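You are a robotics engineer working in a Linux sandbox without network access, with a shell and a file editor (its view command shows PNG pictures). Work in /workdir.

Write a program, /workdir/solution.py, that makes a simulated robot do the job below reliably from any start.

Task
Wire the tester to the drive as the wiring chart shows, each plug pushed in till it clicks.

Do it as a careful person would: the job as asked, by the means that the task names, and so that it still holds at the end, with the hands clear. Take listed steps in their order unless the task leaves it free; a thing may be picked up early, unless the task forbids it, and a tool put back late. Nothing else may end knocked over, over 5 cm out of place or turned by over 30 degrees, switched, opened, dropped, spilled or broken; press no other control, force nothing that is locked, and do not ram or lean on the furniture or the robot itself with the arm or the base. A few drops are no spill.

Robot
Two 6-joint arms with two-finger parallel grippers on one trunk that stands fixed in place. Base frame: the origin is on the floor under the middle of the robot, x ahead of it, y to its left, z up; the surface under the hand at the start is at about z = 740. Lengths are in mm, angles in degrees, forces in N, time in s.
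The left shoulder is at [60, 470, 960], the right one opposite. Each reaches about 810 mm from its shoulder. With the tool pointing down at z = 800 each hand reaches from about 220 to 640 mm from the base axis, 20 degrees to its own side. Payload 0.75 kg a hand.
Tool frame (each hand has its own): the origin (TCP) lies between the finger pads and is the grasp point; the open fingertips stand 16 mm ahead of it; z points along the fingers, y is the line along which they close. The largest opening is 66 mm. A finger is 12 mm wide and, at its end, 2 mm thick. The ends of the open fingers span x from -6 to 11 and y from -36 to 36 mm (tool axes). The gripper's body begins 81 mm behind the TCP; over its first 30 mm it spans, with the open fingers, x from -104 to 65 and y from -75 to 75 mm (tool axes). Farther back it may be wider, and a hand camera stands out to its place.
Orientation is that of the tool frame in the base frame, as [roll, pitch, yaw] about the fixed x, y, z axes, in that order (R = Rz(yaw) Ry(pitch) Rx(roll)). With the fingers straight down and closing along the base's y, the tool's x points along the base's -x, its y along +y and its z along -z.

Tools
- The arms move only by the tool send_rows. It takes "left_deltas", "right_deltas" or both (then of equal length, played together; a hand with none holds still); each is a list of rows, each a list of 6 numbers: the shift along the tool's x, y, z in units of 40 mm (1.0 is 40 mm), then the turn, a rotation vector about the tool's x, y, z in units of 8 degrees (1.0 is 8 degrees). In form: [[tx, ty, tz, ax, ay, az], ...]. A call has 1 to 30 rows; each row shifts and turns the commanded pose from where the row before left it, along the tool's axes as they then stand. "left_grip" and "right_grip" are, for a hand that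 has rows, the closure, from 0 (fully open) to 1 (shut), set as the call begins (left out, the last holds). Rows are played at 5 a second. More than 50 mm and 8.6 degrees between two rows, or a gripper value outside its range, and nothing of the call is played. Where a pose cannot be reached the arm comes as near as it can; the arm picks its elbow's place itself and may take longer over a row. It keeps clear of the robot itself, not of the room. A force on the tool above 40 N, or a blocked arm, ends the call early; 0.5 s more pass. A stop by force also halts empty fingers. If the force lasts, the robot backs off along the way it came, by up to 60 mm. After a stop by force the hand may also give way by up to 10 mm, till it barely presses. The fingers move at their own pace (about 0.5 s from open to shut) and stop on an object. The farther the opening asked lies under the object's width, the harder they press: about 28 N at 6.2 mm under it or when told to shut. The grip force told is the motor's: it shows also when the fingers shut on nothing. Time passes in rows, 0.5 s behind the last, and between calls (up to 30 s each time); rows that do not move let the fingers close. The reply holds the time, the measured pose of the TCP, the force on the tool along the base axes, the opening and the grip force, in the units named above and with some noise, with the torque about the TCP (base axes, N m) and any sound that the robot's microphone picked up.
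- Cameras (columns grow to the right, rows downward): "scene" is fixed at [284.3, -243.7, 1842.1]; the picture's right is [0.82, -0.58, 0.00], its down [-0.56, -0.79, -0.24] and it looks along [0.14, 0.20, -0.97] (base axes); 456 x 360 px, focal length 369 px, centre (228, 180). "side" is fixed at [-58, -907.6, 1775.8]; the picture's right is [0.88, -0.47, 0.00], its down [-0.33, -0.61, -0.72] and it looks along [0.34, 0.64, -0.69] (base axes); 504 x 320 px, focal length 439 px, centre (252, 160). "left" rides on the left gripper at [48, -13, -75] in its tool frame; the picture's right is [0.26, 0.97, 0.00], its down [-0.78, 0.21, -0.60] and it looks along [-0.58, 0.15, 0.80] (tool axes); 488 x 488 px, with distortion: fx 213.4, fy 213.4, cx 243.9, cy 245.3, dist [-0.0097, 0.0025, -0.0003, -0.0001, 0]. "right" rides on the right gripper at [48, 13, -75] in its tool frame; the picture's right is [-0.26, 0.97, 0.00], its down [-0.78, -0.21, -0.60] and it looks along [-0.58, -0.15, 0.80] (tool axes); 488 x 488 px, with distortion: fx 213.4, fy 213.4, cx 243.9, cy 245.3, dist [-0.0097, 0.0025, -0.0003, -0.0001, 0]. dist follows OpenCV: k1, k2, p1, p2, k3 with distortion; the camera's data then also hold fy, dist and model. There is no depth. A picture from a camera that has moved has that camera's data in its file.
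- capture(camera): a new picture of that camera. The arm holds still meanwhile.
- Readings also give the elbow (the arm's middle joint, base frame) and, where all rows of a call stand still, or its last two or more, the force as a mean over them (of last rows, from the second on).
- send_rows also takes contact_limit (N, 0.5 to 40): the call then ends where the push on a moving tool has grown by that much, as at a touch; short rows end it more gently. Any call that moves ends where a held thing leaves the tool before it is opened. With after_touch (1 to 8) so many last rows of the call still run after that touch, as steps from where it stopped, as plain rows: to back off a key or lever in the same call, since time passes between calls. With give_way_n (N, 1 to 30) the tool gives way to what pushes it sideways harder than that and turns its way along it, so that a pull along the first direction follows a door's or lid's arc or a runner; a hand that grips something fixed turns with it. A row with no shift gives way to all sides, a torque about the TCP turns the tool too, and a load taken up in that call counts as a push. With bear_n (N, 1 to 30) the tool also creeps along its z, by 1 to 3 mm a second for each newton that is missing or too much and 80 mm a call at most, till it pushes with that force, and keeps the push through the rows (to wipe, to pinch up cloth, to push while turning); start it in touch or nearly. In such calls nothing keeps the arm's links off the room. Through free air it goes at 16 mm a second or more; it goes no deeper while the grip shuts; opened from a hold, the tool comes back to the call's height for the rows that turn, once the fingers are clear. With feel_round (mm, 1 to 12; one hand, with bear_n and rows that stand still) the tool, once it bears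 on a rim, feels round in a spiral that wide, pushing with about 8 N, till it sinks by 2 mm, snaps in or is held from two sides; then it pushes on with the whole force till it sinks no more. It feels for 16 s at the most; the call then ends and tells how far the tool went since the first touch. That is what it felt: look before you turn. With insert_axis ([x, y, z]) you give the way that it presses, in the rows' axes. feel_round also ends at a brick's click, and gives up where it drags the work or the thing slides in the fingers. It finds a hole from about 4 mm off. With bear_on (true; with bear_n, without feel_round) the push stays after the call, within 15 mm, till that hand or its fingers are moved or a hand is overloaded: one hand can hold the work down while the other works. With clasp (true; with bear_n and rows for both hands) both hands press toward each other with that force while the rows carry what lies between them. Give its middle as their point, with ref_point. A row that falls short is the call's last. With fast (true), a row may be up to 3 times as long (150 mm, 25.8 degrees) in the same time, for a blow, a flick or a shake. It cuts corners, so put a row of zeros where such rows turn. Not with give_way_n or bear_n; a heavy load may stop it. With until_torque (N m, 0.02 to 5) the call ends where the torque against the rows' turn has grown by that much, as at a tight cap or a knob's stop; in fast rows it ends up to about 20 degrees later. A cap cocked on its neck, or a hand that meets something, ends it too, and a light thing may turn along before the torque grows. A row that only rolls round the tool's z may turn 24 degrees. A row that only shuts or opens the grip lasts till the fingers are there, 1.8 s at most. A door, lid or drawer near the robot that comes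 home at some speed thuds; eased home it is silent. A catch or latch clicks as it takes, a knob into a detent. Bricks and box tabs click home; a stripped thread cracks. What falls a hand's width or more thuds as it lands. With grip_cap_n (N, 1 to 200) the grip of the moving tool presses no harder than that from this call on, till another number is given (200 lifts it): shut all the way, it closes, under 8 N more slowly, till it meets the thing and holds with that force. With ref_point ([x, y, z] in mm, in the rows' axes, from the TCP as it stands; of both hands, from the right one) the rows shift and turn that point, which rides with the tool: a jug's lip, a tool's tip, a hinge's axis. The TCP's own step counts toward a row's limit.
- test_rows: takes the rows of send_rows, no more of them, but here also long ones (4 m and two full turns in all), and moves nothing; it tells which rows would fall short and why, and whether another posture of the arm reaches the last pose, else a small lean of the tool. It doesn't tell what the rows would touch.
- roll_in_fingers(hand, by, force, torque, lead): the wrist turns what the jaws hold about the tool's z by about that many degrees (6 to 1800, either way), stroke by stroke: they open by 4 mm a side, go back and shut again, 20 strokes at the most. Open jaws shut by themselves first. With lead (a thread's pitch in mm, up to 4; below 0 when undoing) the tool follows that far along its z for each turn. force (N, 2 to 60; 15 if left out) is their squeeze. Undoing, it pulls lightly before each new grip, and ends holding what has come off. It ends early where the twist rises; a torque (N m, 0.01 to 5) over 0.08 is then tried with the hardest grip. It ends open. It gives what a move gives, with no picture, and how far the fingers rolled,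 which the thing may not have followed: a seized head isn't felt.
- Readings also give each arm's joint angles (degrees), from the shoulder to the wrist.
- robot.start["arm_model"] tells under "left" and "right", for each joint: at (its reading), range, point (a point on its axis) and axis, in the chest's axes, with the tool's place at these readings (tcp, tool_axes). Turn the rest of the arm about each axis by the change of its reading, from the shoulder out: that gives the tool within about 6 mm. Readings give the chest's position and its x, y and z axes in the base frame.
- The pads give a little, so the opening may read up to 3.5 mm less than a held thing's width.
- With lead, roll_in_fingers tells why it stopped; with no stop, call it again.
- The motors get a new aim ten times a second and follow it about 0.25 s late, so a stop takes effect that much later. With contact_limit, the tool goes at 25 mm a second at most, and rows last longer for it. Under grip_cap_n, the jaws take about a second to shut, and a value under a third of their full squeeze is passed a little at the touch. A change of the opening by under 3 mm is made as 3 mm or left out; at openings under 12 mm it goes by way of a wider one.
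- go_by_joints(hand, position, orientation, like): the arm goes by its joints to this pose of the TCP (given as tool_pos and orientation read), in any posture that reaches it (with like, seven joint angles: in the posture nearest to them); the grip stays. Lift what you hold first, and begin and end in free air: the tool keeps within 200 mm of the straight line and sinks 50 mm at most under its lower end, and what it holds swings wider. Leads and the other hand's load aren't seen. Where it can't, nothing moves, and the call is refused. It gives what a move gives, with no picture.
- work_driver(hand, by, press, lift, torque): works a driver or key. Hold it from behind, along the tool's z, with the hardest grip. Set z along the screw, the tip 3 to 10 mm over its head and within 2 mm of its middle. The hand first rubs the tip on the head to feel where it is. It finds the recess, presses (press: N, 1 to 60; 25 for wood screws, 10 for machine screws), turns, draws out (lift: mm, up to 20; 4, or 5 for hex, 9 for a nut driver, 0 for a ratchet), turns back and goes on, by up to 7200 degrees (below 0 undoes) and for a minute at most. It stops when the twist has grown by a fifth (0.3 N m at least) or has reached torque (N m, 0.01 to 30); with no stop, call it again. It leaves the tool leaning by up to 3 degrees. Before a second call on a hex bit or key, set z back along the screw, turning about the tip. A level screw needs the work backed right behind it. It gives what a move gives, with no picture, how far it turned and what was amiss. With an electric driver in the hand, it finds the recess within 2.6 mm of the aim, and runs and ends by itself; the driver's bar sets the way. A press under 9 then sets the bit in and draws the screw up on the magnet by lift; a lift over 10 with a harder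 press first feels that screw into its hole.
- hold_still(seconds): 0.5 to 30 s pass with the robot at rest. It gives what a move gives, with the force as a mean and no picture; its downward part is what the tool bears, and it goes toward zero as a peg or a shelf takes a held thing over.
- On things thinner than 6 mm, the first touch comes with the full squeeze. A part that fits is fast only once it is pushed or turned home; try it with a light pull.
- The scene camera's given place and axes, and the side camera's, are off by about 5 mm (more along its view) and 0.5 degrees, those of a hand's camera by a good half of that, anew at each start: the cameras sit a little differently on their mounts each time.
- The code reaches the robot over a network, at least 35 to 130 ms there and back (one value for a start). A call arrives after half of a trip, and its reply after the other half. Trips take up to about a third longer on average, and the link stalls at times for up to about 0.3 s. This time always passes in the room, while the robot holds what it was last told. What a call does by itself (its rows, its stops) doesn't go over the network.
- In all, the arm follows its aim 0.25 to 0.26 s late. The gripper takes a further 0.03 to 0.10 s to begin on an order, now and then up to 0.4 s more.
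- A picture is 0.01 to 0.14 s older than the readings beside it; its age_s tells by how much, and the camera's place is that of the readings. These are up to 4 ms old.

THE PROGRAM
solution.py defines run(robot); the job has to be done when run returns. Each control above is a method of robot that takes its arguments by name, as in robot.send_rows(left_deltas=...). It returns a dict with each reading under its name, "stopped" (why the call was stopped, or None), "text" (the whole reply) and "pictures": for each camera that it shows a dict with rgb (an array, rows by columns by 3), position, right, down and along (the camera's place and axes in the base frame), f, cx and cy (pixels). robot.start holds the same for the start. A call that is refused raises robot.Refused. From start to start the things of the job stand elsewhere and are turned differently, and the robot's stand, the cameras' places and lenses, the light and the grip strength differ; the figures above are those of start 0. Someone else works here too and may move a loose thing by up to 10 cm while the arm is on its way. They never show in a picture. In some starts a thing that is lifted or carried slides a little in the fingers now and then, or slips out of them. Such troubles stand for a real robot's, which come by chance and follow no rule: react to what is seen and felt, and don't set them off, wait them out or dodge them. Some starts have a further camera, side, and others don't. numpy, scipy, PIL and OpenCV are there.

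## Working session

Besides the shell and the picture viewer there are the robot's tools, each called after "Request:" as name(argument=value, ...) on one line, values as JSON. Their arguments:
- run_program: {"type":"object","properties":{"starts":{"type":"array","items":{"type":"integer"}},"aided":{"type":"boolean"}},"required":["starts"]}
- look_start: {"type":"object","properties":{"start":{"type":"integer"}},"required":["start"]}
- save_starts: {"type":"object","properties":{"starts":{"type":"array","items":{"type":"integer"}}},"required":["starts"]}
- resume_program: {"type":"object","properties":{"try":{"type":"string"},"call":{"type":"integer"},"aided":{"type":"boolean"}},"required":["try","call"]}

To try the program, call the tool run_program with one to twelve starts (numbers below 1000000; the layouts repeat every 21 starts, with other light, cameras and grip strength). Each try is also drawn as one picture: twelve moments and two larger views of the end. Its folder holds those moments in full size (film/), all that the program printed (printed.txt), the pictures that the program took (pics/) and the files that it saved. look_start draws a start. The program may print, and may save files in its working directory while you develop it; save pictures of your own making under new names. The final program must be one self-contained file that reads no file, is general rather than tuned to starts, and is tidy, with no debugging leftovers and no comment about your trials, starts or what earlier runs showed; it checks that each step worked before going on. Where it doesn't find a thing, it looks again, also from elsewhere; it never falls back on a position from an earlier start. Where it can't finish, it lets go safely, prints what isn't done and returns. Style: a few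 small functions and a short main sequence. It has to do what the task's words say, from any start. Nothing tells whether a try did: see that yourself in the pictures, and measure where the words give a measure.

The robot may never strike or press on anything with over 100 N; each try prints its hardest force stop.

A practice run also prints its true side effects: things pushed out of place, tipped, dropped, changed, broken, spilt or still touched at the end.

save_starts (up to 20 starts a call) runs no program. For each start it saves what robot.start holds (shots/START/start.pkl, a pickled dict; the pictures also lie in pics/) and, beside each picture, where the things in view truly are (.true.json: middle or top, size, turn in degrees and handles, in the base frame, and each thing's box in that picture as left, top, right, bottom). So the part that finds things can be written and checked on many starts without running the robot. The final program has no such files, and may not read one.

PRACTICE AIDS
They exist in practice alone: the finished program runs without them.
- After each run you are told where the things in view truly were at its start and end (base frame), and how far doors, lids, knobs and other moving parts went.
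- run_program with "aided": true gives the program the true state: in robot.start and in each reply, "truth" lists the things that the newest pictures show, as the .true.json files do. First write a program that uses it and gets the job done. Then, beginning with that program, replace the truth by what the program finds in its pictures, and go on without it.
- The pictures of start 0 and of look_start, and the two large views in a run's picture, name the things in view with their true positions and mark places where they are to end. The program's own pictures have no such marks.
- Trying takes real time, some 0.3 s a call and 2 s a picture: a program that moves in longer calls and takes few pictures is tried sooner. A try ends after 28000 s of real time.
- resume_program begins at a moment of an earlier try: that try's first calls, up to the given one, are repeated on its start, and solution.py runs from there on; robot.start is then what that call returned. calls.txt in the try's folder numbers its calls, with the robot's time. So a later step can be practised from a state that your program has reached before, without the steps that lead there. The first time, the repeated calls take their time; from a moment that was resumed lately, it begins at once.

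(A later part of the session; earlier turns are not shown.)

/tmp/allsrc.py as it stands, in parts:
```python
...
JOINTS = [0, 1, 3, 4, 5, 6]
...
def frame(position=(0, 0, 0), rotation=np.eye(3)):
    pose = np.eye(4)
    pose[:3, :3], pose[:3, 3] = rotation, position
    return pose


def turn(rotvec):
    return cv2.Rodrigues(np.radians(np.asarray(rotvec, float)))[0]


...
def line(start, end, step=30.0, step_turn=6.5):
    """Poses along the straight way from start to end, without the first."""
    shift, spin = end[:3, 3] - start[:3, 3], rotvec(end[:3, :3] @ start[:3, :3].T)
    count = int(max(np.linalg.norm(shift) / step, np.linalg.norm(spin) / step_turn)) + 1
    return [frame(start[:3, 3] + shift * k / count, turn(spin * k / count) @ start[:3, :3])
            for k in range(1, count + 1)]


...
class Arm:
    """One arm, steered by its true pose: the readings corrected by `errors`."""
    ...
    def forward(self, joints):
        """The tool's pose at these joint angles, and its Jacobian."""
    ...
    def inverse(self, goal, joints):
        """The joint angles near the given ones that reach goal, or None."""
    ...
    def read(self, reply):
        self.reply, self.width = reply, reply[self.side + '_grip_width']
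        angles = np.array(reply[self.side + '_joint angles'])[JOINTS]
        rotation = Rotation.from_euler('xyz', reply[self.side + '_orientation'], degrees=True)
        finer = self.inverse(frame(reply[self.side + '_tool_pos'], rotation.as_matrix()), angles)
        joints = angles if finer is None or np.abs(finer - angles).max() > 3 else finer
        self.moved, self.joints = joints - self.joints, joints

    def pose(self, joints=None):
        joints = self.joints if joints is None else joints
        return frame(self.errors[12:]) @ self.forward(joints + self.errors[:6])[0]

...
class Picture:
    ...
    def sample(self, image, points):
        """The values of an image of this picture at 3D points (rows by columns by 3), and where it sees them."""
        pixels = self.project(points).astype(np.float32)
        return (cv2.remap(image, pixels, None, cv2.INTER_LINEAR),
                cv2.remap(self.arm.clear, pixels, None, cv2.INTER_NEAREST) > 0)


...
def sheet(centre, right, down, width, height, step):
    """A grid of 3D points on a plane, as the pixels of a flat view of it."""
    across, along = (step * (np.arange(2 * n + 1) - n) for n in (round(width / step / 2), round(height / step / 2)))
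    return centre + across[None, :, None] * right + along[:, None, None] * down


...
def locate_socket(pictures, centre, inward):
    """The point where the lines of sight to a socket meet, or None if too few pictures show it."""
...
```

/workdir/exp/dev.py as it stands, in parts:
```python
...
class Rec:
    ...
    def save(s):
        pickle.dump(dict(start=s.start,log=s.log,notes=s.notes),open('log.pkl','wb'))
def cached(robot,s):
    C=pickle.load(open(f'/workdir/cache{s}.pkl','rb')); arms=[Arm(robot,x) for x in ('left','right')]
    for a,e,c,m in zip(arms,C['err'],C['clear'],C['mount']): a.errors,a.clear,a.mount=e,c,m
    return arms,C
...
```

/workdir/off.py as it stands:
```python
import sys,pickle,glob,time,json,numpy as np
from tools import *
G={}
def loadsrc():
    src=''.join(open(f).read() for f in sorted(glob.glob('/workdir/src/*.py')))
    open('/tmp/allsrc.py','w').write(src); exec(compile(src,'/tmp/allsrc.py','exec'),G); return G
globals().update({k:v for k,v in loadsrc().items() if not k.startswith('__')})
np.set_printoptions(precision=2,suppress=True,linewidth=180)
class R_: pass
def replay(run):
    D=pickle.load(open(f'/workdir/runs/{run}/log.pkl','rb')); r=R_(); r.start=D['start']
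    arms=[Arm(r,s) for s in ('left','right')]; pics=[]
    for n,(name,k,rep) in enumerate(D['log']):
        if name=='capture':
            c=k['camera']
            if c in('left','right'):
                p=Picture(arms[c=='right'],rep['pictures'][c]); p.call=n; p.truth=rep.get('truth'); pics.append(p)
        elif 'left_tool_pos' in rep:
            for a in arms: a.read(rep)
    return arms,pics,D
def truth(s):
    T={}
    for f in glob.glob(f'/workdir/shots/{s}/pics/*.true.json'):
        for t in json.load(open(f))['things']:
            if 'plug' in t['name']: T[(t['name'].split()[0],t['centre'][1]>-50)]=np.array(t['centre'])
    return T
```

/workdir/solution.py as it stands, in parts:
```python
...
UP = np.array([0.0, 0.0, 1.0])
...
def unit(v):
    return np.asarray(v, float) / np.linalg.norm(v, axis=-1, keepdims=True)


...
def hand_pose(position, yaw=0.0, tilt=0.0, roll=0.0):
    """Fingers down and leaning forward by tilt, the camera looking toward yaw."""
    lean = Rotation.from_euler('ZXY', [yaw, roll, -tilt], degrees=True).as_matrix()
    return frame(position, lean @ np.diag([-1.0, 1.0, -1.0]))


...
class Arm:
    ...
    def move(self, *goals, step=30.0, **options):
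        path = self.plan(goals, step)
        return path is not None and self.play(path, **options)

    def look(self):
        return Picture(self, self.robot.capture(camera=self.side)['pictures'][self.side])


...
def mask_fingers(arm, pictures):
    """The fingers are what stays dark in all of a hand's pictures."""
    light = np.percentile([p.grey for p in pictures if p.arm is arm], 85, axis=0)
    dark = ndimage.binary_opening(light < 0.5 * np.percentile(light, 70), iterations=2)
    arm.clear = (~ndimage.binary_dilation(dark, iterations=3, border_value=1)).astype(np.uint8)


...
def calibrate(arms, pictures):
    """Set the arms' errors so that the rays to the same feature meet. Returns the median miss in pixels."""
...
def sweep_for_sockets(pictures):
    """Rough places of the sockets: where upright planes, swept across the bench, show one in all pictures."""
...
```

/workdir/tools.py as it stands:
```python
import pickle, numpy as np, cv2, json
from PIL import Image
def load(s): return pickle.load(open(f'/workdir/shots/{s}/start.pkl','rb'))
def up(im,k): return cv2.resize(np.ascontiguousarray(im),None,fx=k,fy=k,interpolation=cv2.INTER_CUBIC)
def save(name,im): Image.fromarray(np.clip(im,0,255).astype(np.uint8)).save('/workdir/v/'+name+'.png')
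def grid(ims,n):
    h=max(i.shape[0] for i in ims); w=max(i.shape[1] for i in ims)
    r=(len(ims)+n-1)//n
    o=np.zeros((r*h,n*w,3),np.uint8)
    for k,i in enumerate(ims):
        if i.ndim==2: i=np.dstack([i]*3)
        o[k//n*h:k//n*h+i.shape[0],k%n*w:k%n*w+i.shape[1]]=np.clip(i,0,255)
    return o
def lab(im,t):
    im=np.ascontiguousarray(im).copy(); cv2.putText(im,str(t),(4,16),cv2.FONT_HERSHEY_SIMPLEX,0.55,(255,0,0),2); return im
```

```bash
cd /workdir; cat > /tmp/a.py <<'EOF'
from off import *
D=pickle.load(open('runs/014_start1/log.pkl','rb')); r=R_(); r.start=D['start']
arms=[Arm(r,s) for s in ('left','right')]
out={'left':[],'right':[]}
for a in arms:
    cmd=a.forward(a.joints)[0]; qc=a.joints.copy()
    for n,(nm,k,rep) in enumerate(D['log']):
        if nm!='send_rows' or a.side+'_deltas' not in k: continue
        for row in k[a.side+'_deltas']:
            cmd=cmd@frame(np.array(row[:3])*40,turn(np.array(row[3:])*8)); qc=a.inverse(cmd,qc)
        a.read(rep)
        if rep['stopped']: cmd=a.forward(a.joints)[0]; qc=a.joints.copy()
        out[a.side].append((n,qc.copy(),a.joints.copy(),np.array(rep[a.side+'_joint angles'])[JOINTS],np.array(rep[a.side+'_ft_force'])))
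for s in ('right','left'):
    o=out[s]; print(s)
    for i in range(10,36):
        print(o[i][0],'dqc',o[i][1]-o[i-1][1],'dq',o[i][2]-o[i-1][2],'lead',o[i][1]-o[i][2],o[i][4].round())
EOF
./py /tmp/a.py
```

```text
right
13 dqc [-0.35  0.65 -1.3   0.31  0.6  -0.67] dq [-0.2   0.76 -1.38  0.19  0.61 -0.4 ] lead [-0.49  0.37 -0.36  0.5  -0.27 -0.95] [-9. -1.  1.]
14 dqc [-0.36  0.51 -1.06  0.25  0.5  -0.62] dq [-0.4   0.64 -1.26  0.24  0.59 -0.63] lead [-0.45  0.24 -0.15  0.51 -0.35 -0.93] [-7. -2.  2.]
15 dqc [-0.13  0.37 -0.72  0.11  0.33 -0.26] dq [-0.09  0.37 -0.63  0.07  0.25 -0.17] lead [-0.49  0.24 -0.24  0.55 -0.27 -1.02] [-7. -1.  1.]
16 dqc [-0.16  0.37 -0.79  0.12  0.39 -0.29] dq [-0.09  0.25 -0.65  0.1   0.39 -0.19] lead [-0.57  0.36 -0.38  0.57 -0.27 -1.12] [-8. -1.  1.]
17 dqc [-0.19  0.5  -0.84  0.1   0.32 -0.29] dq [-0.22  0.78 -1.12  0.19  0.41 -0.4 ] lead [-0.54  0.09 -0.1   0.48 -0.37 -1.02] [-6. -1.  2.]
19 dqc [-0.15  0.29 -0.78  0.02  0.38 -0.19] dq [-0.13  0.18 -0.59  0.22  0.59 -0.34] lead [-0.56  0.2  -0.29  0.28 -0.58 -0.87] [-10.  -1.   2.]
20 dqc [-0.22 -0.19  0.   -0.35 -0.8   0.28] dq [-0.05  0.    0.07  0.04 -0.19 -0.37] lead [-0.73  0.   -0.36 -0.11 -1.19 -0.22] [-5.  2.  4.]
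21 dqc [ 0.11 -0.69 -1.04 -0.42 -1.83  0.46] dq [ 0.1   0.02  0.02 -0.35 -0.07  0.69] lead [-0.72 -0.7  -1.41 -0.17 -2.95 -0.45] [-16.  -2.   3.]
22 dqc [-0.12 -0.17  0.02  0.04 -0.27 -0.08] dq [ 0.01  0.01  0.06 -0.07 -0.16  0.07] lead [-0.85 -0.88 -1.46 -0.06 -3.06 -0.61] [-17.  -1.   5.]
23 dqc [0.56 0.46 1.62 0.22 2.34 0.03] dq [ 0.02 -0.02  0.07  0.02 -0.05 -0.09] lead [-0.31 -0.4   0.09  0.15 -0.66 -0.49] [-1.  1.  2.]
24 dqc [ 0.46 -1.34  1.82 -0.05 -0.79  0.63] dq [ 0.02 -0.5   1.26 -0.15 -1.38  0.2 ] lead [ 0.13 -1.24  0.66  0.24 -0.07 -0.06] [10.  2. -4.]
25 dqc [ 0.94 -2.72  4.19 -0.44 -0.82  1.36] dq [ 0.64 -2.86  4.19 -0.05 -0.61  0.85] lead [ 0.43 -1.1   0.66 -0.15 -0.28  0.46] [ 9.  2. -4.]
26 dqc [ 0.03  2.13 -2.25 -0.11  0.64  0.08] dq [ 0.01  0.58 -1.05 -0.32  0.23  0.36] lead [ 0.45  0.45 -0.53  0.06  0.13  0.18] [-7. -3.  2.]
27 dqc [-0.73  0.93 -1.45  0.57  0.66 -1.19] dq [ 0.01  1.08 -1.79  0.19  1.23 -0.5 ] lead [-0.29  0.3  -0.19  0.44 -0.43 -0.51] [-9. -2.  2.]
28 dqc [-0.37  0.35 -0.58  0.27 -0.41 -0.41] dq [-0.3   0.3  -0.6   0.36 -0.29 -0.61] lead [-0.36  0.36 -0.16  0.34 -0.55 -0.32] [-8. -1.  3.]
29 dqc [-0.2   0.43 -0.67 -0.08  0.72  0.01] dq [-0.37  0.29 -0.43  0.45  0.27 -0.27] lead [-0.18  0.5  -0.41 -0.19 -0.1  -0.03] [-7. -2.  2.]
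30 dqc [ 0.6   0.52 -0.95 -0.58  0.5   0.64] dq [ 0.    0.6  -1.03 -0.56  0.74  0.05] lead [ 0.41  0.42 -0.33 -0.21 -0.34  0.55] [-8. -3.  1.]
32 dqc [-0.66  0.48 -0.98  0.5   0.24 -0.84] dq [-0.05  0.49 -0.84  0.1   0.45 -0.05] lead [-0.21  0.41 -0.46  0.19 -0.55 -0.23] [-8. -1.  5.]
33 dqc [-0.32 -0.35  0.04 -0.01 -0.85 -0.11] dq [-0.33 -0.01  0.    0.26 -0.46 -0.15] lead [-0.19  0.07 -0.43 -0.08 -0.94 -0.19] [-7. -0.  1.]
34 dqc [-0.23 -0.23 -0.81 -0.21 -0.88 -0.44] dq [ 0.03  0.05 -0.04 -0.48 -0.26 -0.25] lead [-0.45 -0.21 -1.2   0.19 -1.56 -0.39] [-13.  -2.  -2.]
35 dqc [-0.55  0.32 -0.33  0.39  0.47 -0.18] dq [-0.26  0.19 -0.34  0.65 -0.07 -0.51] lead [-0.74 -0.08 -1.19 -0.07 -1.02 -0.05] [-17.  -1.   1.]
36 dqc [ 0.8  -0.13  1.18  0.17  0.34  0.09] dq [ 0.06  0.01 -0.03 -0.19  0.05  0.22] lead [-0.   -0.23  0.02  0.28 -0.73 -0.19] [-2. -1.  1.]
37 dqc [ 0.71 -1.85  2.61 -0.33 -0.52  0.93] dq [ 0.39 -1.25  2.48 -0.56 -1.47  1.03] lead [ 0.31 -0.82  0.15  0.52  0.21 -0.29] [ 9.  2. -5.]
38 dqc [ 1.09 -2.34  3.65 -0.17 -0.47  1.14] dq [ 1.26 -2.36  3.54 -0.15 -0.21  1.13] lead [ 0.14 -0.81  0.26  0.5  -0.04 -0.27] [ 7.  1. -5.]
39 dqc [-0.96  2.02 -2.16  0.36  0.61 -0.94] dq [-0.64  0.67 -1.24  0.9   0.51 -1.43] lead [-0.18  0.54 -0.66 -0.05  0.06  0.22] [-9. -1.  2.]
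40 dqc [-0.01  0.73 -1.17 -0.84  0.35  1.24] dq [-0.1   0.8  -1.33 -0.3   0.39  0.52] lead [-0.09  0.47 -0.49 -0.59  0.02  0.94] [-8. -1.  0.]
left
206 dqc [-0.55  0.52 -1.38  0.36  0.48 -0.7 ] dq [-0.55  0.52 -1.48  0.39  0.78 -0.43] lead [-0.22  0.69 -0.65 -0.12 -0.06 -0.34] [-7. 11.  1.]
207 dqc [-0.42  0.71 -1.31  0.19  0.24 -0.97] dq [-0.43  0.71 -1.26  0.31  0.14 -1.2 ] lead [-0.21  0.7  -0.69 -0.25  0.04 -0.12] [-10.  12.   1.]
208 dqc [-0.32  0.58 -1.2   0.04  0.54 -0.34] dq [-0.29  0.54 -1.24  0.18  0.57 -0.56] lead [-0.25  0.74 -0.65 -0.39  0.    0.1 ] [-9. 12.  2.]
209 dqc [-0.29  0.49 -0.85 -0.02  0.31 -0.2 ] dq [-0.1   0.5  -0.77 -0.13  0.36 -0.1 ] lead [-0.44  0.72 -0.72 -0.28 -0.04  0.  ] [-10.  13.   3.]
210 dqc [-0.44  0.45 -0.99  0.27  0.31 -0.52] dq [-0.45  0.64 -1.44  0.1   0.61 -0.33] lead [-0.43  0.54 -0.28 -0.11 -0.35 -0.19] [-2.  4.  1.]
212 dqc [-0.36  0.53 -0.98  0.35  0.26 -0.83] dq [-0.38  0.37 -0.65  0.49  0.16 -0.77] lead [-0.4   0.69 -0.61 -0.25 -0.24 -0.26] [-9. 10.  3.]
213 dqc [-1.13 -0.17 -0.02 -0.74 -0.45  0.04] dq [-0.03  0.11 -0.15  0.15  0.01 -0.3 ] lead [-1.5   0.41 -0.48 -1.15 -0.7   0.08] [-13.   9.   3.]
214 dqc [-0.74 -0.34 -0.19 -0.9  -0.55  0.31] dq [ 0.02  0.14 -0.28 -0.03  0.23 -0.  ] lead [-2.27 -0.07 -0.39 -2.01 -1.48  0.4 ] [-21.  18.   1.]
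215 dqc [-0.63  0.11  0.68 -0.3   0.55  0.64] dq [ 0.06 -0.04  0.14 -0.27 -0.11  0.4 ] lead [-2.97  0.08  0.15 -2.04 -0.82  0.63] [-16.   9.   2.]
216 dqc [ 2.83 -0.01 -0.28  1.67  0.44 -0.6 ] dq [-0.01 -0.1   0.14  0.04 -0.13 -0.02] lead [-0.13  0.17 -0.28 -0.41 -0.25  0.04] [ 3. -6.  0.]
217 dqc [ 0.85 -1.74  2.72 -0.51 -1.06  1.24] dq [ 0.58 -0.42  2.06 -0.51 -0.93  0.79] lead [ 0.14 -1.15  0.39 -0.42 -0.38  0.5 ] [ 5. -5. -5.]
218 dqc [ 1.53 -3.34  5.18 -0.64 -1.71  2.64] dq [ 1.47 -3.35  5.12 -0.54 -1.81  2.26] lead [ 0.2  -1.14  0.44 -0.52 -0.28  0.87] [ 10. -14.  -4.]
219 dqc [-1.01  2.04 -2.48  0.43  0.96 -1.08] dq [-0.61  0.6  -1.94  0.1   0.84 -0.27] lead [-0.2   0.31 -0.1  -0.2  -0.16  0.06] [-6.  8.  2.]
220 dqc [-0.28  0.92 -1.04  0.3   0.39 -0.93] dq [-0.17  0.83 -0.99  0.45  0.58 -0.43] lead [-0.31  0.4  -0.15 -0.35 -0.34 -0.44] [-9. 13.  1.]
221 dqc [-0.44  0.68 -1.22  0.02  0.27 -1.07] dq [-0.34  0.56 -1.07 -0.01  0.23 -1.21] lead [-0.41  0.52 -0.3  -0.32 -0.3  -0.3 ] [-10.  12.   2.]
222 dqc [-0.35  0.57 -1.05  0.16  0.39 -0.28] dq [-0.36  0.68 -1.19  0.01  0.41 -0.49] lead [-0.4   0.4  -0.16 -0.16 -0.32 -0.1 ] [-10.  13.   2.]
223 dqc [-0.23  0.34 -0.76  0.28  0.33 -0.21] dq [-0.21  0.29 -0.6   0.24  0.18 -0.12] lead [-0.42  0.45 -0.32 -0.12 -0.17 -0.19] [-10.  12.   2.]
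225 dqc [-0.39  0.77 -1.6   0.24  0.71 -0.73] dq [-0.4   0.76 -1.61  0.29  0.79 -0.57] lead [-0.42  0.47 -0.31 -0.18 -0.25 -0.36] [-10.  13.   2.]
226 dqc [-1.32 -0.14 -0.01 -0.63 -0.31 -0.12] dq [-0.13  0.21 -0.42  0.18 -0.05 -0.64] lead [-1.61  0.12  0.11 -0.99 -0.51  0.16] [-4. -1.  1.]
227 dqc [-0.29 -0.35 -1.3  -0.94 -1.69 -0.29] dq [-0.25  0.01  0.02 -0.07 -0.79 -0.11] lead [-1.65 -0.24 -1.21 -1.85 -1.41 -0.03] [-15.  13.  -0.]
228 dqc [-0.88  1.04 -1.73 -0.15  1.79 -0.12] dq [-0.01  0.33 -0.68  0.04  0.58 -0.04] lead [-2.51  0.47 -2.26 -2.04 -0.2  -0.11] [-22.  18.   0.]
229 dqc [ 2.36 -0.63  2.41  1.76 -0.18  0.02] dq [ 0.04  0.01 -0.03 -0.19  0.14  0.03] lead [-0.19 -0.17  0.18 -0.09 -0.52 -0.11] [  8. -11.   1.]
230 dqc [ 1.3  -2.23  3.53 -0.44 -0.73  1.9 ] dq [ 0.87 -1.5   3.95 -0.1  -1.58  1.37] lead [ 0.24 -0.89 -0.23 -0.43  0.32  0.42] [  9. -12.  -4.]
231 dqc [ 1.62 -2.88  4.62 -1.   -1.13  2.78] dq [ 1.68 -2.53  3.75 -0.84 -0.5   2.44] lead [ 0.18 -1.24  0.64 -0.58 -0.3   0.75] [ 10. -14.  -5.]
232 dqc [-1.12  1.7  -1.67  0.35 -0.03 -1.09] dq [-0.7   0.05 -0.41  0.06 -0.13 -0.23] lead [-0.25  0.41 -0.62 -0.3  -0.19 -0.11] [-7. 10.  0.]
233 dqc [-0.3   1.13 -1.78  0.27  0.91 -1.  ] dq [-0.31  0.57 -1.26  0.29  0.37 -0.92] lead [-0.23  0.98 -1.13 -0.32  0.34 -0.19] [-10.  12.   2.]
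```

```bash
cd /workdir; cat > /tmp/a.py <<'EOF'
from off import *
np.set_printoptions(precision=3,suppress=True,linewidth=180)
D=pickle.load(open('runs/014_start1/log.pkl','rb')); r=R_(); r.start=D['start']
a=Arm(r,'left'); X=[]
for n,(nm,k,rep) in enumerate(D['log'][5:190]):
    if nm!='send_rows': continue
    a.read(rep); X.append(np.r_[rep['left_tool_pos'],np.array(rep['left_orientation'])%360,np.array(rep['left_joint angles'])[JOINTS],a.joints,rep['left_ft_force']])
X=np.array(X); X[:,4]=(X[:,4]+180)%360
print(X.std(0).reshape(-1,3)); print(X[:14,:12]); print(X[-4:,:12])
# residual between reported joints and pose-derived
for s in ('right','left'):
    a=Arm(r,s); E=[]
    for n,(nm,k,rep) in enumerate(D['log']):
        if nm!='send_rows' or s+'_deltas' not in k: continue
        a.read(rep); E.append(np.array(rep[s+'_joint angles'])[JOINTS]-a.joints)
    E=np.array(E)[12:150]; print(s,E.mean(0),E.std(0))
    print(np.array([rep[s+'_joint angles'] for nm,k,rep in D['log'] if nm=='send_rows' and s+'_deltas' in k])[150:166,JOINTS])
EOF
./py /tmp/a.py
```

```text
[[0.118 0.133 0.182]
 [0.044 0.073 0.049]
 [0.053 0.094 0.041]
 [0.022 0.    0.065]
 [0.036 0.079 0.041]
 [0.029 0.036 0.073]
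 [0.998 0.696 0.495]]
[[293.6 404.3 998.8 180.5 179.8 182.5  15.3 -20.7 122.9   0.5  77.9  17.6]
 [293.6 404.3 998.8 180.5 179.8 182.5  15.3 -20.7 122.9   0.5  77.9  17.6]
 [293.5 404.4 998.7 180.5 179.8 182.5  15.3 -20.8 122.9   0.5  77.9  17.6]
 [293.4 404.4 998.7 180.5 179.8 182.5  15.3 -20.8 122.9   0.5  77.9  17.6]
 [293.4 404.5 998.6 180.5 179.8 182.5  15.3 -20.8 122.9   0.5  77.9  17.6]
 [293.2 404.6 998.5 180.5 179.8 182.5  15.3 -20.8 123.    0.5  77.9  17.6]
 [293.2 404.6 998.5 180.5 179.8 182.5  15.3 -20.8 123.    0.5  77.9  17.6]
 [293.1 404.6 998.5 180.5 179.8 182.5  15.3 -20.8 123.    0.5  77.9  17.6]
 [293.1 404.7 998.5 180.5 179.8 182.5  15.2 -20.8 123.    0.5  77.9  17.6]
 [293.1 404.7 998.5 180.5 179.8 182.5  15.2 -20.8 123.    0.6  77.9  17.6]
 [293.1 404.7 998.5 180.5 179.8 182.5  15.2 -20.8 123.    0.6  77.9  17.6]
 [293.  404.7 998.5 180.5 179.8 182.5  15.2 -20.9 123.    0.6  77.9  17.6]
 [293.  404.8 998.5 180.5 179.8 182.5  15.2 -20.9 123.    0.6  77.9  17.6]
 [293.  404.8 998.5 180.5 179.8 182.5  15.2 -20.9 123.    0.6  77.9  17.6]]
[[292.9 405.  999.  180.6 180.  182.4  15.1 -21.1 123.1   0.6  77.9  17.4]
 [292.9 405.  999.  180.6 180.  182.4  15.1 -21.1 123.1   0.6  77.9  17.4]
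 [292.9 405.  999.1 180.6 180.  182.4  15.1 -21.1 123.1   0.6  77.9  17.4]
 [292.9 405.  999.  180.6 180.  182.4  15.1 -21.1 123.1   0.6  77.9  17.4]]
right [-0.005 -0.002  0.    -0.002  0.011 -0.007] [0.035 0.037 0.044 0.066 0.059 0.077]
[[ 15.6  24.1 111.9  -6.3  33.8  18. ]
 [ 15.6  24.1 112.1  -6.5  33.5  18.3]
 [ 15.9  22.8 114.3  -6.   32.7  18.7]
 [ 17.1  19.6 118.   -7.7  32.5  20.2]
 [ 16.6  20.1 117.1  -5.9  32.8  18.9]
 [ 16.6  21.1 115.5  -6.6  33.7  19.3]
 [ 16.5  21.4 114.8  -6.3  33.6  18.9]
 [ 16.3  21.8 114.1  -6.3  34.5  18.9]
 [ 16.   22.  113.5  -6.   34.3  18.3]
 [ 16.   23.  112.3  -6.5  35.2  18.7]
 [ 15.9  23.  112.3  -6.2  35.1  18.5]
 [ 15.8  23.  112.6  -5.9  34.4  18.2]
 [ 15.8  23.  112.8  -6.   34.1  18. ]
 [ 15.9  23.  112.8  -6.2  34.   17.8]
 [ 15.9  23.  112.8  -6.2  34.   17.8]
 [ 15.9  23.  112.8  -6.4  34.   18.8]]
left [ 0.011  0.022 -0.05   0.014  0.039 -0.011] [0.033 0.046 0.08  0.047 0.076 0.052]
[[ 54.4  58.2  47.4 -18.4  64.   63. ]
 [ 54.4  58.1  47.5 -18.3  63.9  63.1]
 [ 54.8  57.3  49.9 -18.8  63.2  64.1]
 [ 56.   51.5  59.7 -19.9  58.8  66.7]
 [ 55.2  52.5  56.9 -19.3  60.6  65.9]
 [ 55.   53.5  55.7 -19.   60.7  65.1]
 [ 54.7  53.8  55.4 -19.2  60.6  64.9]
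 [ 54.3  54.4  54.  -18.8  61.3  64.2]
 [ 54.1  54.6  53.6 -18.7  61.4  63.9]
 [ 53.7  55.3  52.2 -18.5  61.9  63.2]
 [ 53.8  55.5  51.9 -18.6  62.3  63.2]
 [ 53.8  55.5  51.8 -18.6  62.3  63.3]
 [ 53.8  55.5  51.8 -18.6  62.2  63.6]
 [ 54.7  55.5  51.8 -19.6  59.2  63.2]
 [ 55.1  58.1  44.1 -17.9  64.9  62.2]
 [ 55.2  61.9  36.1 -17.7  72.5  61.9]]
```

```bash
cd /workdir; cat > exp/e10.py <<'EOF'
def run(robot):
    robot=Rec(robot)
    (L,R),C=cached(robot,1)
    for a in (L,R): a.move(hand_pose((300,a.sign*400,1000)))
    assert R.move(hand_pose((330,-170,900),90,50),rest=3)
    for yaw in (0,-90):
        assert L.move(hand_pose((330,100,880),yaw,0),grip=24,rest=4); R.look()
    L.move(hand_pose((300,400,1000)))
    assert R.move(hand_pose((400,-200,950),0,20),hand_pose((520,-150,900),-60,30),rest=3); R.look()
    robot.save()
EOF
cat src/*.py exp/dev.py exp/e10.py > solution.py
```

```text
(no output)
```

Request:
run_program(starts=[1], aided=true)

```text
start 1: the program ran to its end; ended at 28 s after 10 calls; force stops 0; side effects: none; picture: runs/015_start1/film.png
truly, at the start (base frame, mm): black lead middle [225.0, -228.0, 743.0]; black plug middle [208.0, 79.0, 747.0], turned -176.0 degrees; black plug middle [242.0, -535.0, 747.0], turned -176.0 degrees; purple lead middle [339.0, -109.0, 743.0]; purple plug middle [366.0, 197.0, 747.0], turned 177.0 degrees; purple plug middle [316.0, -416.0, 747.0], turned -5.0 degrees; orange lead middle [373.0, -279.0, 744.0]; orange plug middle [470.0, 3.0, 752.0], turned 136.0 degrees; orange plug middle [355.0, -584.0, 747.0], turned 0.0 degrees; yellow lead middle [402.0, -249.0, 743.0]; yellow plug middle [410.0, 59.0, 747.0], turned 179.0 degrees; yellow plug middle [394.0, -556.0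, 747.0], turned -2.0 degrees; green lead middle [471.0, -114.0, 743.0]; green plug middle [471.0, 193.0, 747.0], turned -179.0 degrees; green plug middle [471.0, -422.0, 747.0], turned -1.0 degrees
truly, at the end (base frame, mm): black lead middle [225.0, -228.0, 743.0]; black plug middle [208.0, 79.0, 747.0], turned -176.0 degrees; black plug middle [242.0, -535.0, 747.0], turned -176.0 degrees; purple lead middle [339.0, -109.0, 743.0]; purple plug middle [366.0, 197.0, 747.0], turned 177.0 degrees; purple plug middle [316.0, -416.0, 747.0], turned -5.0 degrees; orange lead middle [373.0, -279.0, 744.0]; orange plug middle [470.0, 3.0, 752.0], turned 136.0 degrees; orange plug middle [355.0, -584.0, 747.0], turned 0.0 degrees; yellow lead middle [402.0, -249.0, 743.0]; yellow plug middle [410.0, 59.0, 747.0], turned 179.0 degrees; yellow plug middle [394.0, -556.0, 747.0], turned -2.0 degrees; green lead middle [471.0, -114.0, 743.0]; green plug middle [471.0, 193.0, 747.0], turned -179.0 degrees; green plug middle [471.0, -422.0, 747.0], turned -1.0 degrees; wiring chart middle [768.0, -147.0, 913.0], turned -90.0 degrees
```

```bash
cd /workdir; cat > /tmp/a.py <<'EOF'
from off import *
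run=sorted(glob.glob('runs/*'))[-1].split('/')[1]
arms,pics,D=replay(run)
C=pickle.load(open('cache1.pkl','rb'))
for a,e,c,m in zip(arms,C['err'],C['clear'],C['mount']): a.errors,a.clear,a.mount=e,c,m
L=arms[0]; ims=[]
for p,ax in zip(pics[:2],(0,1)):
    rep=[r for nm,k,r in D['log'][:p.call] if nm=='send_rows'][-1]; L.read(rep); T=L.pose()
    pts=sheet(T[:3,3]-60*T[:3,2],T[:3,ax],T[:3,2],260,200,0.5)
    im=(255*(p.sample(p.rgb,pts)[0]/255.)**0.6).astype(np.uint8).copy()
    for k in range(-120,121,20): cv2.line(im,(260+2*k,0),(260+2*k,400),(255,0,0) if k==0 else (0,200,255),1)
    for k in range(-160,41,20): cv2.line(im,(0,320+2*k),(520,320+2*k),(255,0,0) if k==0 else (0,200,255),1)
    ims.append(im)
if len(pics)>2: ims.append(pics[2].rgb[::-1,::-1][40:441])
save('a',grid(ims,3))
EOF
./py /tmp/a.py
```

```text
(no output)
```

View /workdir/v/a.png

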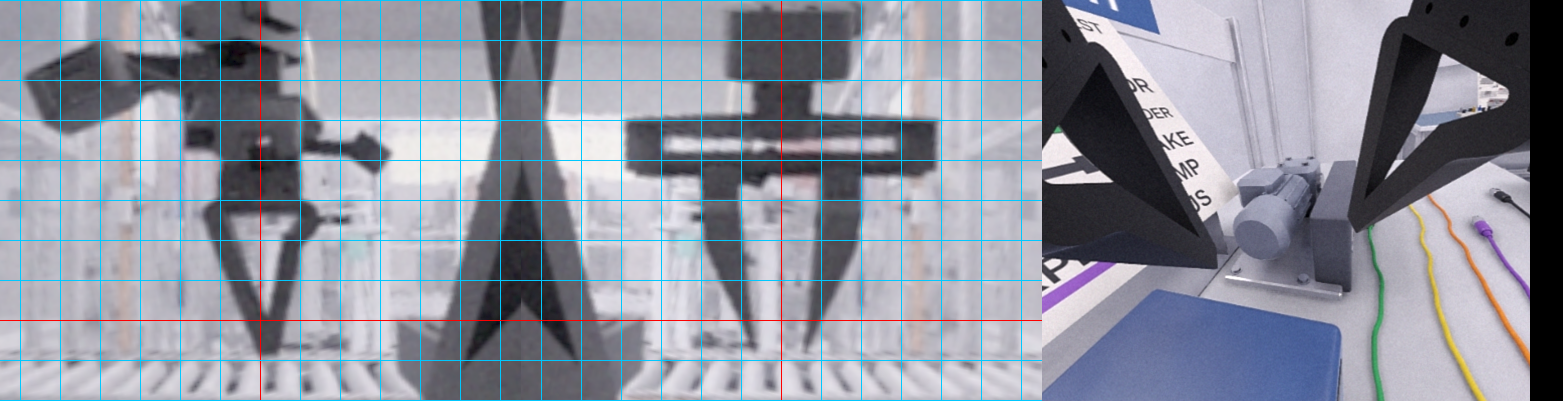

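```bash
cd /workdir; cat > src/d_survey.py <<'EOF'


# ---------------------------------------------------------------- survey

# Places of the left hand (x, y, z, yaw, tilt); the right hand's are their mirror images.
TOP_VIEWS = [(330, 315, 1000, 0, -20), (350, 135, 980, 0, -10)]
SURVEY_VIEWS = TOP_VIEWS + [
    (420, 95, 1040, 0, 45), (400, 125, 900, 0, 20), (430, 75, 860, 10, 30), (440, 255, 870, -25, 20),
    (340, 335, 920, -35, 25), (340, 185, 840, 0, 15), (380, 95, 900, 40, 15), (400, 215, 900, 75, 5),
    (350, 265, 860, 90, 25)]
MIRROR_Y = -65


def park(arm):
    return arm.move(hand_pose((300, 400 * arm.sign, 1000)), grip=66)


def tour(arm, poses):
    """Pictures from those of the poses that the arm reaches."""
    pictures = [arm.look() for pose in poses if arm.move(pose, rest=3, grip=66)]
    park(arm)
    return pictures


def mirrored(arm, views):
    return [hand_pose((x, MIRROR_Y + arm.sign * y, z), arm.sign * yaw, tilt) for x, y, z, yaw, tilt in views]


def socket_rows(places):
    """The two best rows of evenly spaced sockets among the places, the left one first."""
    places, rows = np.array(places), []
    for first, last in itertools.combinations(places, 2):
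        row = np.linspace(first, last, 5)
        gaps = np.linalg.norm((row[:, None] - places) * [0.4, 1, 1], axis=2).min(1)
        if 120 < abs(first[1] - last[1]) < 220 and abs(first[2] - last[2]) < 6 and (gaps < 5).sum() >= 4:
            rows.append((np.minimum(gaps, 10).sum(), row[np.argsort(-row[:, 1])]))
    best = []
    for _, row in sorted(rows, key=lambda pair: pair[0]):
        if all(abs(row[2, 1] - other[2, 1]) > 180 for other in best):
            best.append(row)
    return sorted(best[:2], key=lambda row: -row[2, 1])


def inward_of(row):
    return unit(np.cross(row[0] - row[-1], UP))


def survey(arms):
    """Calibrate both arms and find the sockets. Returns the rows of sockets and all pictures."""
    pictures = []
    for arm in arms:
        pictures += tour(arm, mirrored(arm, SURVEY_VIEWS))
        mask_fingers(arm, pictures)
    calibrate(arms, pictures)
    rows = socket_rows(sweep_for_sockets(pictures))
    for arm, row in zip(arms, rows):
        for socket in row:
            way = socket - arm.pivots[0]
            yaw = np.degrees(np.arctan2(way[1], way[0])) * 0.55
            pose = hand_pose(socket + 35 * UP - turn(yaw * UP) @ [65, 0, 0], yaw, 15)
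            pictures += [arm.look()] if arm.move(pose, rest=3) else []
        park(arm)
    calibrate(arms, pictures)
    return rows, pictures
EOF
cat > exp/e11.py <<'EOF'
def run(robot):
    robot=Rec(robot); t=time.time()
    arms=[Arm(robot,x) for x in ('left','right')]
    try:
        for a in arms: park(a)
        rows,pics=survey(arms)
        robot.notes.append(dict(err=[a.errors for a in arms],clear=[a.clear for a in arms],mount=[a.mount for a in arms],rows=rows))
        print(len(pics),[r[[0,4]].round().tolist() for r in rows],round(time.time()-t))
    finally: robot.save()
EOF
cat src/*.py exp/dev.py exp/e11.py > solution.py
```

```text
(no output)
```

Request:
run_program(starts=[1], aided=true)

```text
start 1: the program ran to its end; ended at 102 s after 68 calls; force stops 0; side effects: none; picture: runs/016_start1/film.png
truly, at the start (base frame, mm): black lead middle [225.0, -228.0, 743.0]; black plug middle [208.0, 79.0, 747.0], turned -176.0 degrees; black plug middle [242.0, -535.0, 747.0], turned -176.0 degrees; purple lead middle [339.0, -109.0, 743.0]; purple plug middle [366.0, 197.0, 747.0], turned 177.0 degrees; purple plug middle [316.0, -416.0, 747.0], turned -5.0 degrees; orange lead middle [373.0, -279.0, 744.0]; orange plug middle [470.0, 3.0, 752.0], turned 136.0 degrees; orange plug middle [355.0, -584.0, 747.0], turned 0.0 degrees; yellow lead middle [402.0, -249.0, 743.0]; yellow plug middle [410.0, 59.0, 747.0], turned 179.0 degrees; yellow plug middle [394.0, -556.0, 747.0], turned -2.0 degrees; green lead middle [471.0, -114.0, 743.0]; green plug middle [471.0, 193.0, 747.0], turned -179.0 degrees; green plug middle [471.0, -422.0, 747.0], turned -1.0 degrees
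truly, at the end (base frame, mm): black lead middle [225.0, -228.0, 743.0]; black plug middle [208.0, 79.0, 747.0], turned -176.0 degrees; black plug middle [242.0, -535.0, 747.0], turned -176.0 degrees; purple lead middle [339.0, -109.0, 743.0]; purple plug middle [366.0, 197.0, 747.0], turned 177.0 degrees; purple plug middle [316.0, -416.0, 747.0], turned -5.0 degrees; orange lead middle [373.0, -279.0, 744.0]; orange plug middle [470.0, 3.0, 752.0], turned 136.0 degrees; orange plug middle [355.0, -584.0, 747.0], turned 0.0 degrees; yellow lead middle [402.0, -249.0, 743.0]; yellow plug middle [410.0, 59.0, 747.0], turned 179.0 degrees; yellow plug middle [394.0, -556.0, 747.0], turned -2.0 degrees; green lead middle [471.0, -114.0, 743.0]; green plug middle [471.0, 193.0, 747.0], turned -179.0 degrees; green plug middle [471.0, -422.0, 747.0], turned -1.0 degrees
31 [[[496.0, 54.0, 787.0], [496.0, -114.0, 786.0]], [[496.0, -286.0, 786.0], [496.0, -454.0, 784.0]]] 105
```

```bash
cd /workdir; cat >> off.py <<'EOF'
def surveyed(run):
    arms,pics,D=replay(run); C=D['notes'][0]
    for a,e,c,m in zip(arms,C['err'],C['clear'],C['mount']): a.errors,a.clear,a.mount=e,c,m
    return arms,pics,D,C
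EOF
cat > /tmp/a.py <<'EOF'
from off import *
arms,pics,D,C=surveyed('016_start1')
C0=pickle.load(open('cache1.pkl','rb'))
for a,e in zip(arms,C0['err']): print(a.errors,'\n',e)
for row in C['rows']:
    for s in row: print(s,locate_socket(pics,s,inward_of(row)))
save('a',grid([p.rgb[::-1,::-1][60:400,74:414] for p in pics[22:]],5))
EOF
./py /tmp/a.py
```

```text
[ 0.01  0.44 -0.4   0.48 -0.45 -2.54 -0.02 -0.37 -2.64 -0.17 -0.17 -0.1  -0.01  0.41  0.24] 
 [-0.02  0.54 -0.45  0.41 -0.42 -2.43  1.44 -1.01 -2.88 -0.19 -0.16 -0.15 -0.01  0.45  0.24]
[-0.82  0.31 -0.26  1.61  0.24  0.32  1.17  2.01 -0.51 -0.3  -0.02 -0.05  0.01 -0.41 -0.24] 
 [-0.74  0.75 -0.61  1.61  0.32  0.39  1.89  2.18 -1.04 -0.3   0.07 -0.    0.01 -0.45 -0.24]
[496.   53.5 787. ] [496.32  52.23 784.95]
[496.    11.5  786.62] [495.93  10.41 785.31]
[496.   -30.5  786.25] [497.05 -31.92 784.51]
[496.   -72.5  785.88] [496.94 -73.85 784.41]
[ 496.  -114.5  785.5] [ 496.6  -115.83  784.52]
[ 496.  -285.5  785.5] [ 496.02 -287.23  784.18]
[ 496.   -327.5   785.12] [ 495.71 -329.09  784.21]
[ 496.   -369.5   784.75] [ 496.11 -371.2   783.72]
[ 496.   -411.5   784.38] [ 496.04 -413.42  783.73]
[ 496.  -453.5  784. ] [ 495.74 -455.35  783.93]
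```

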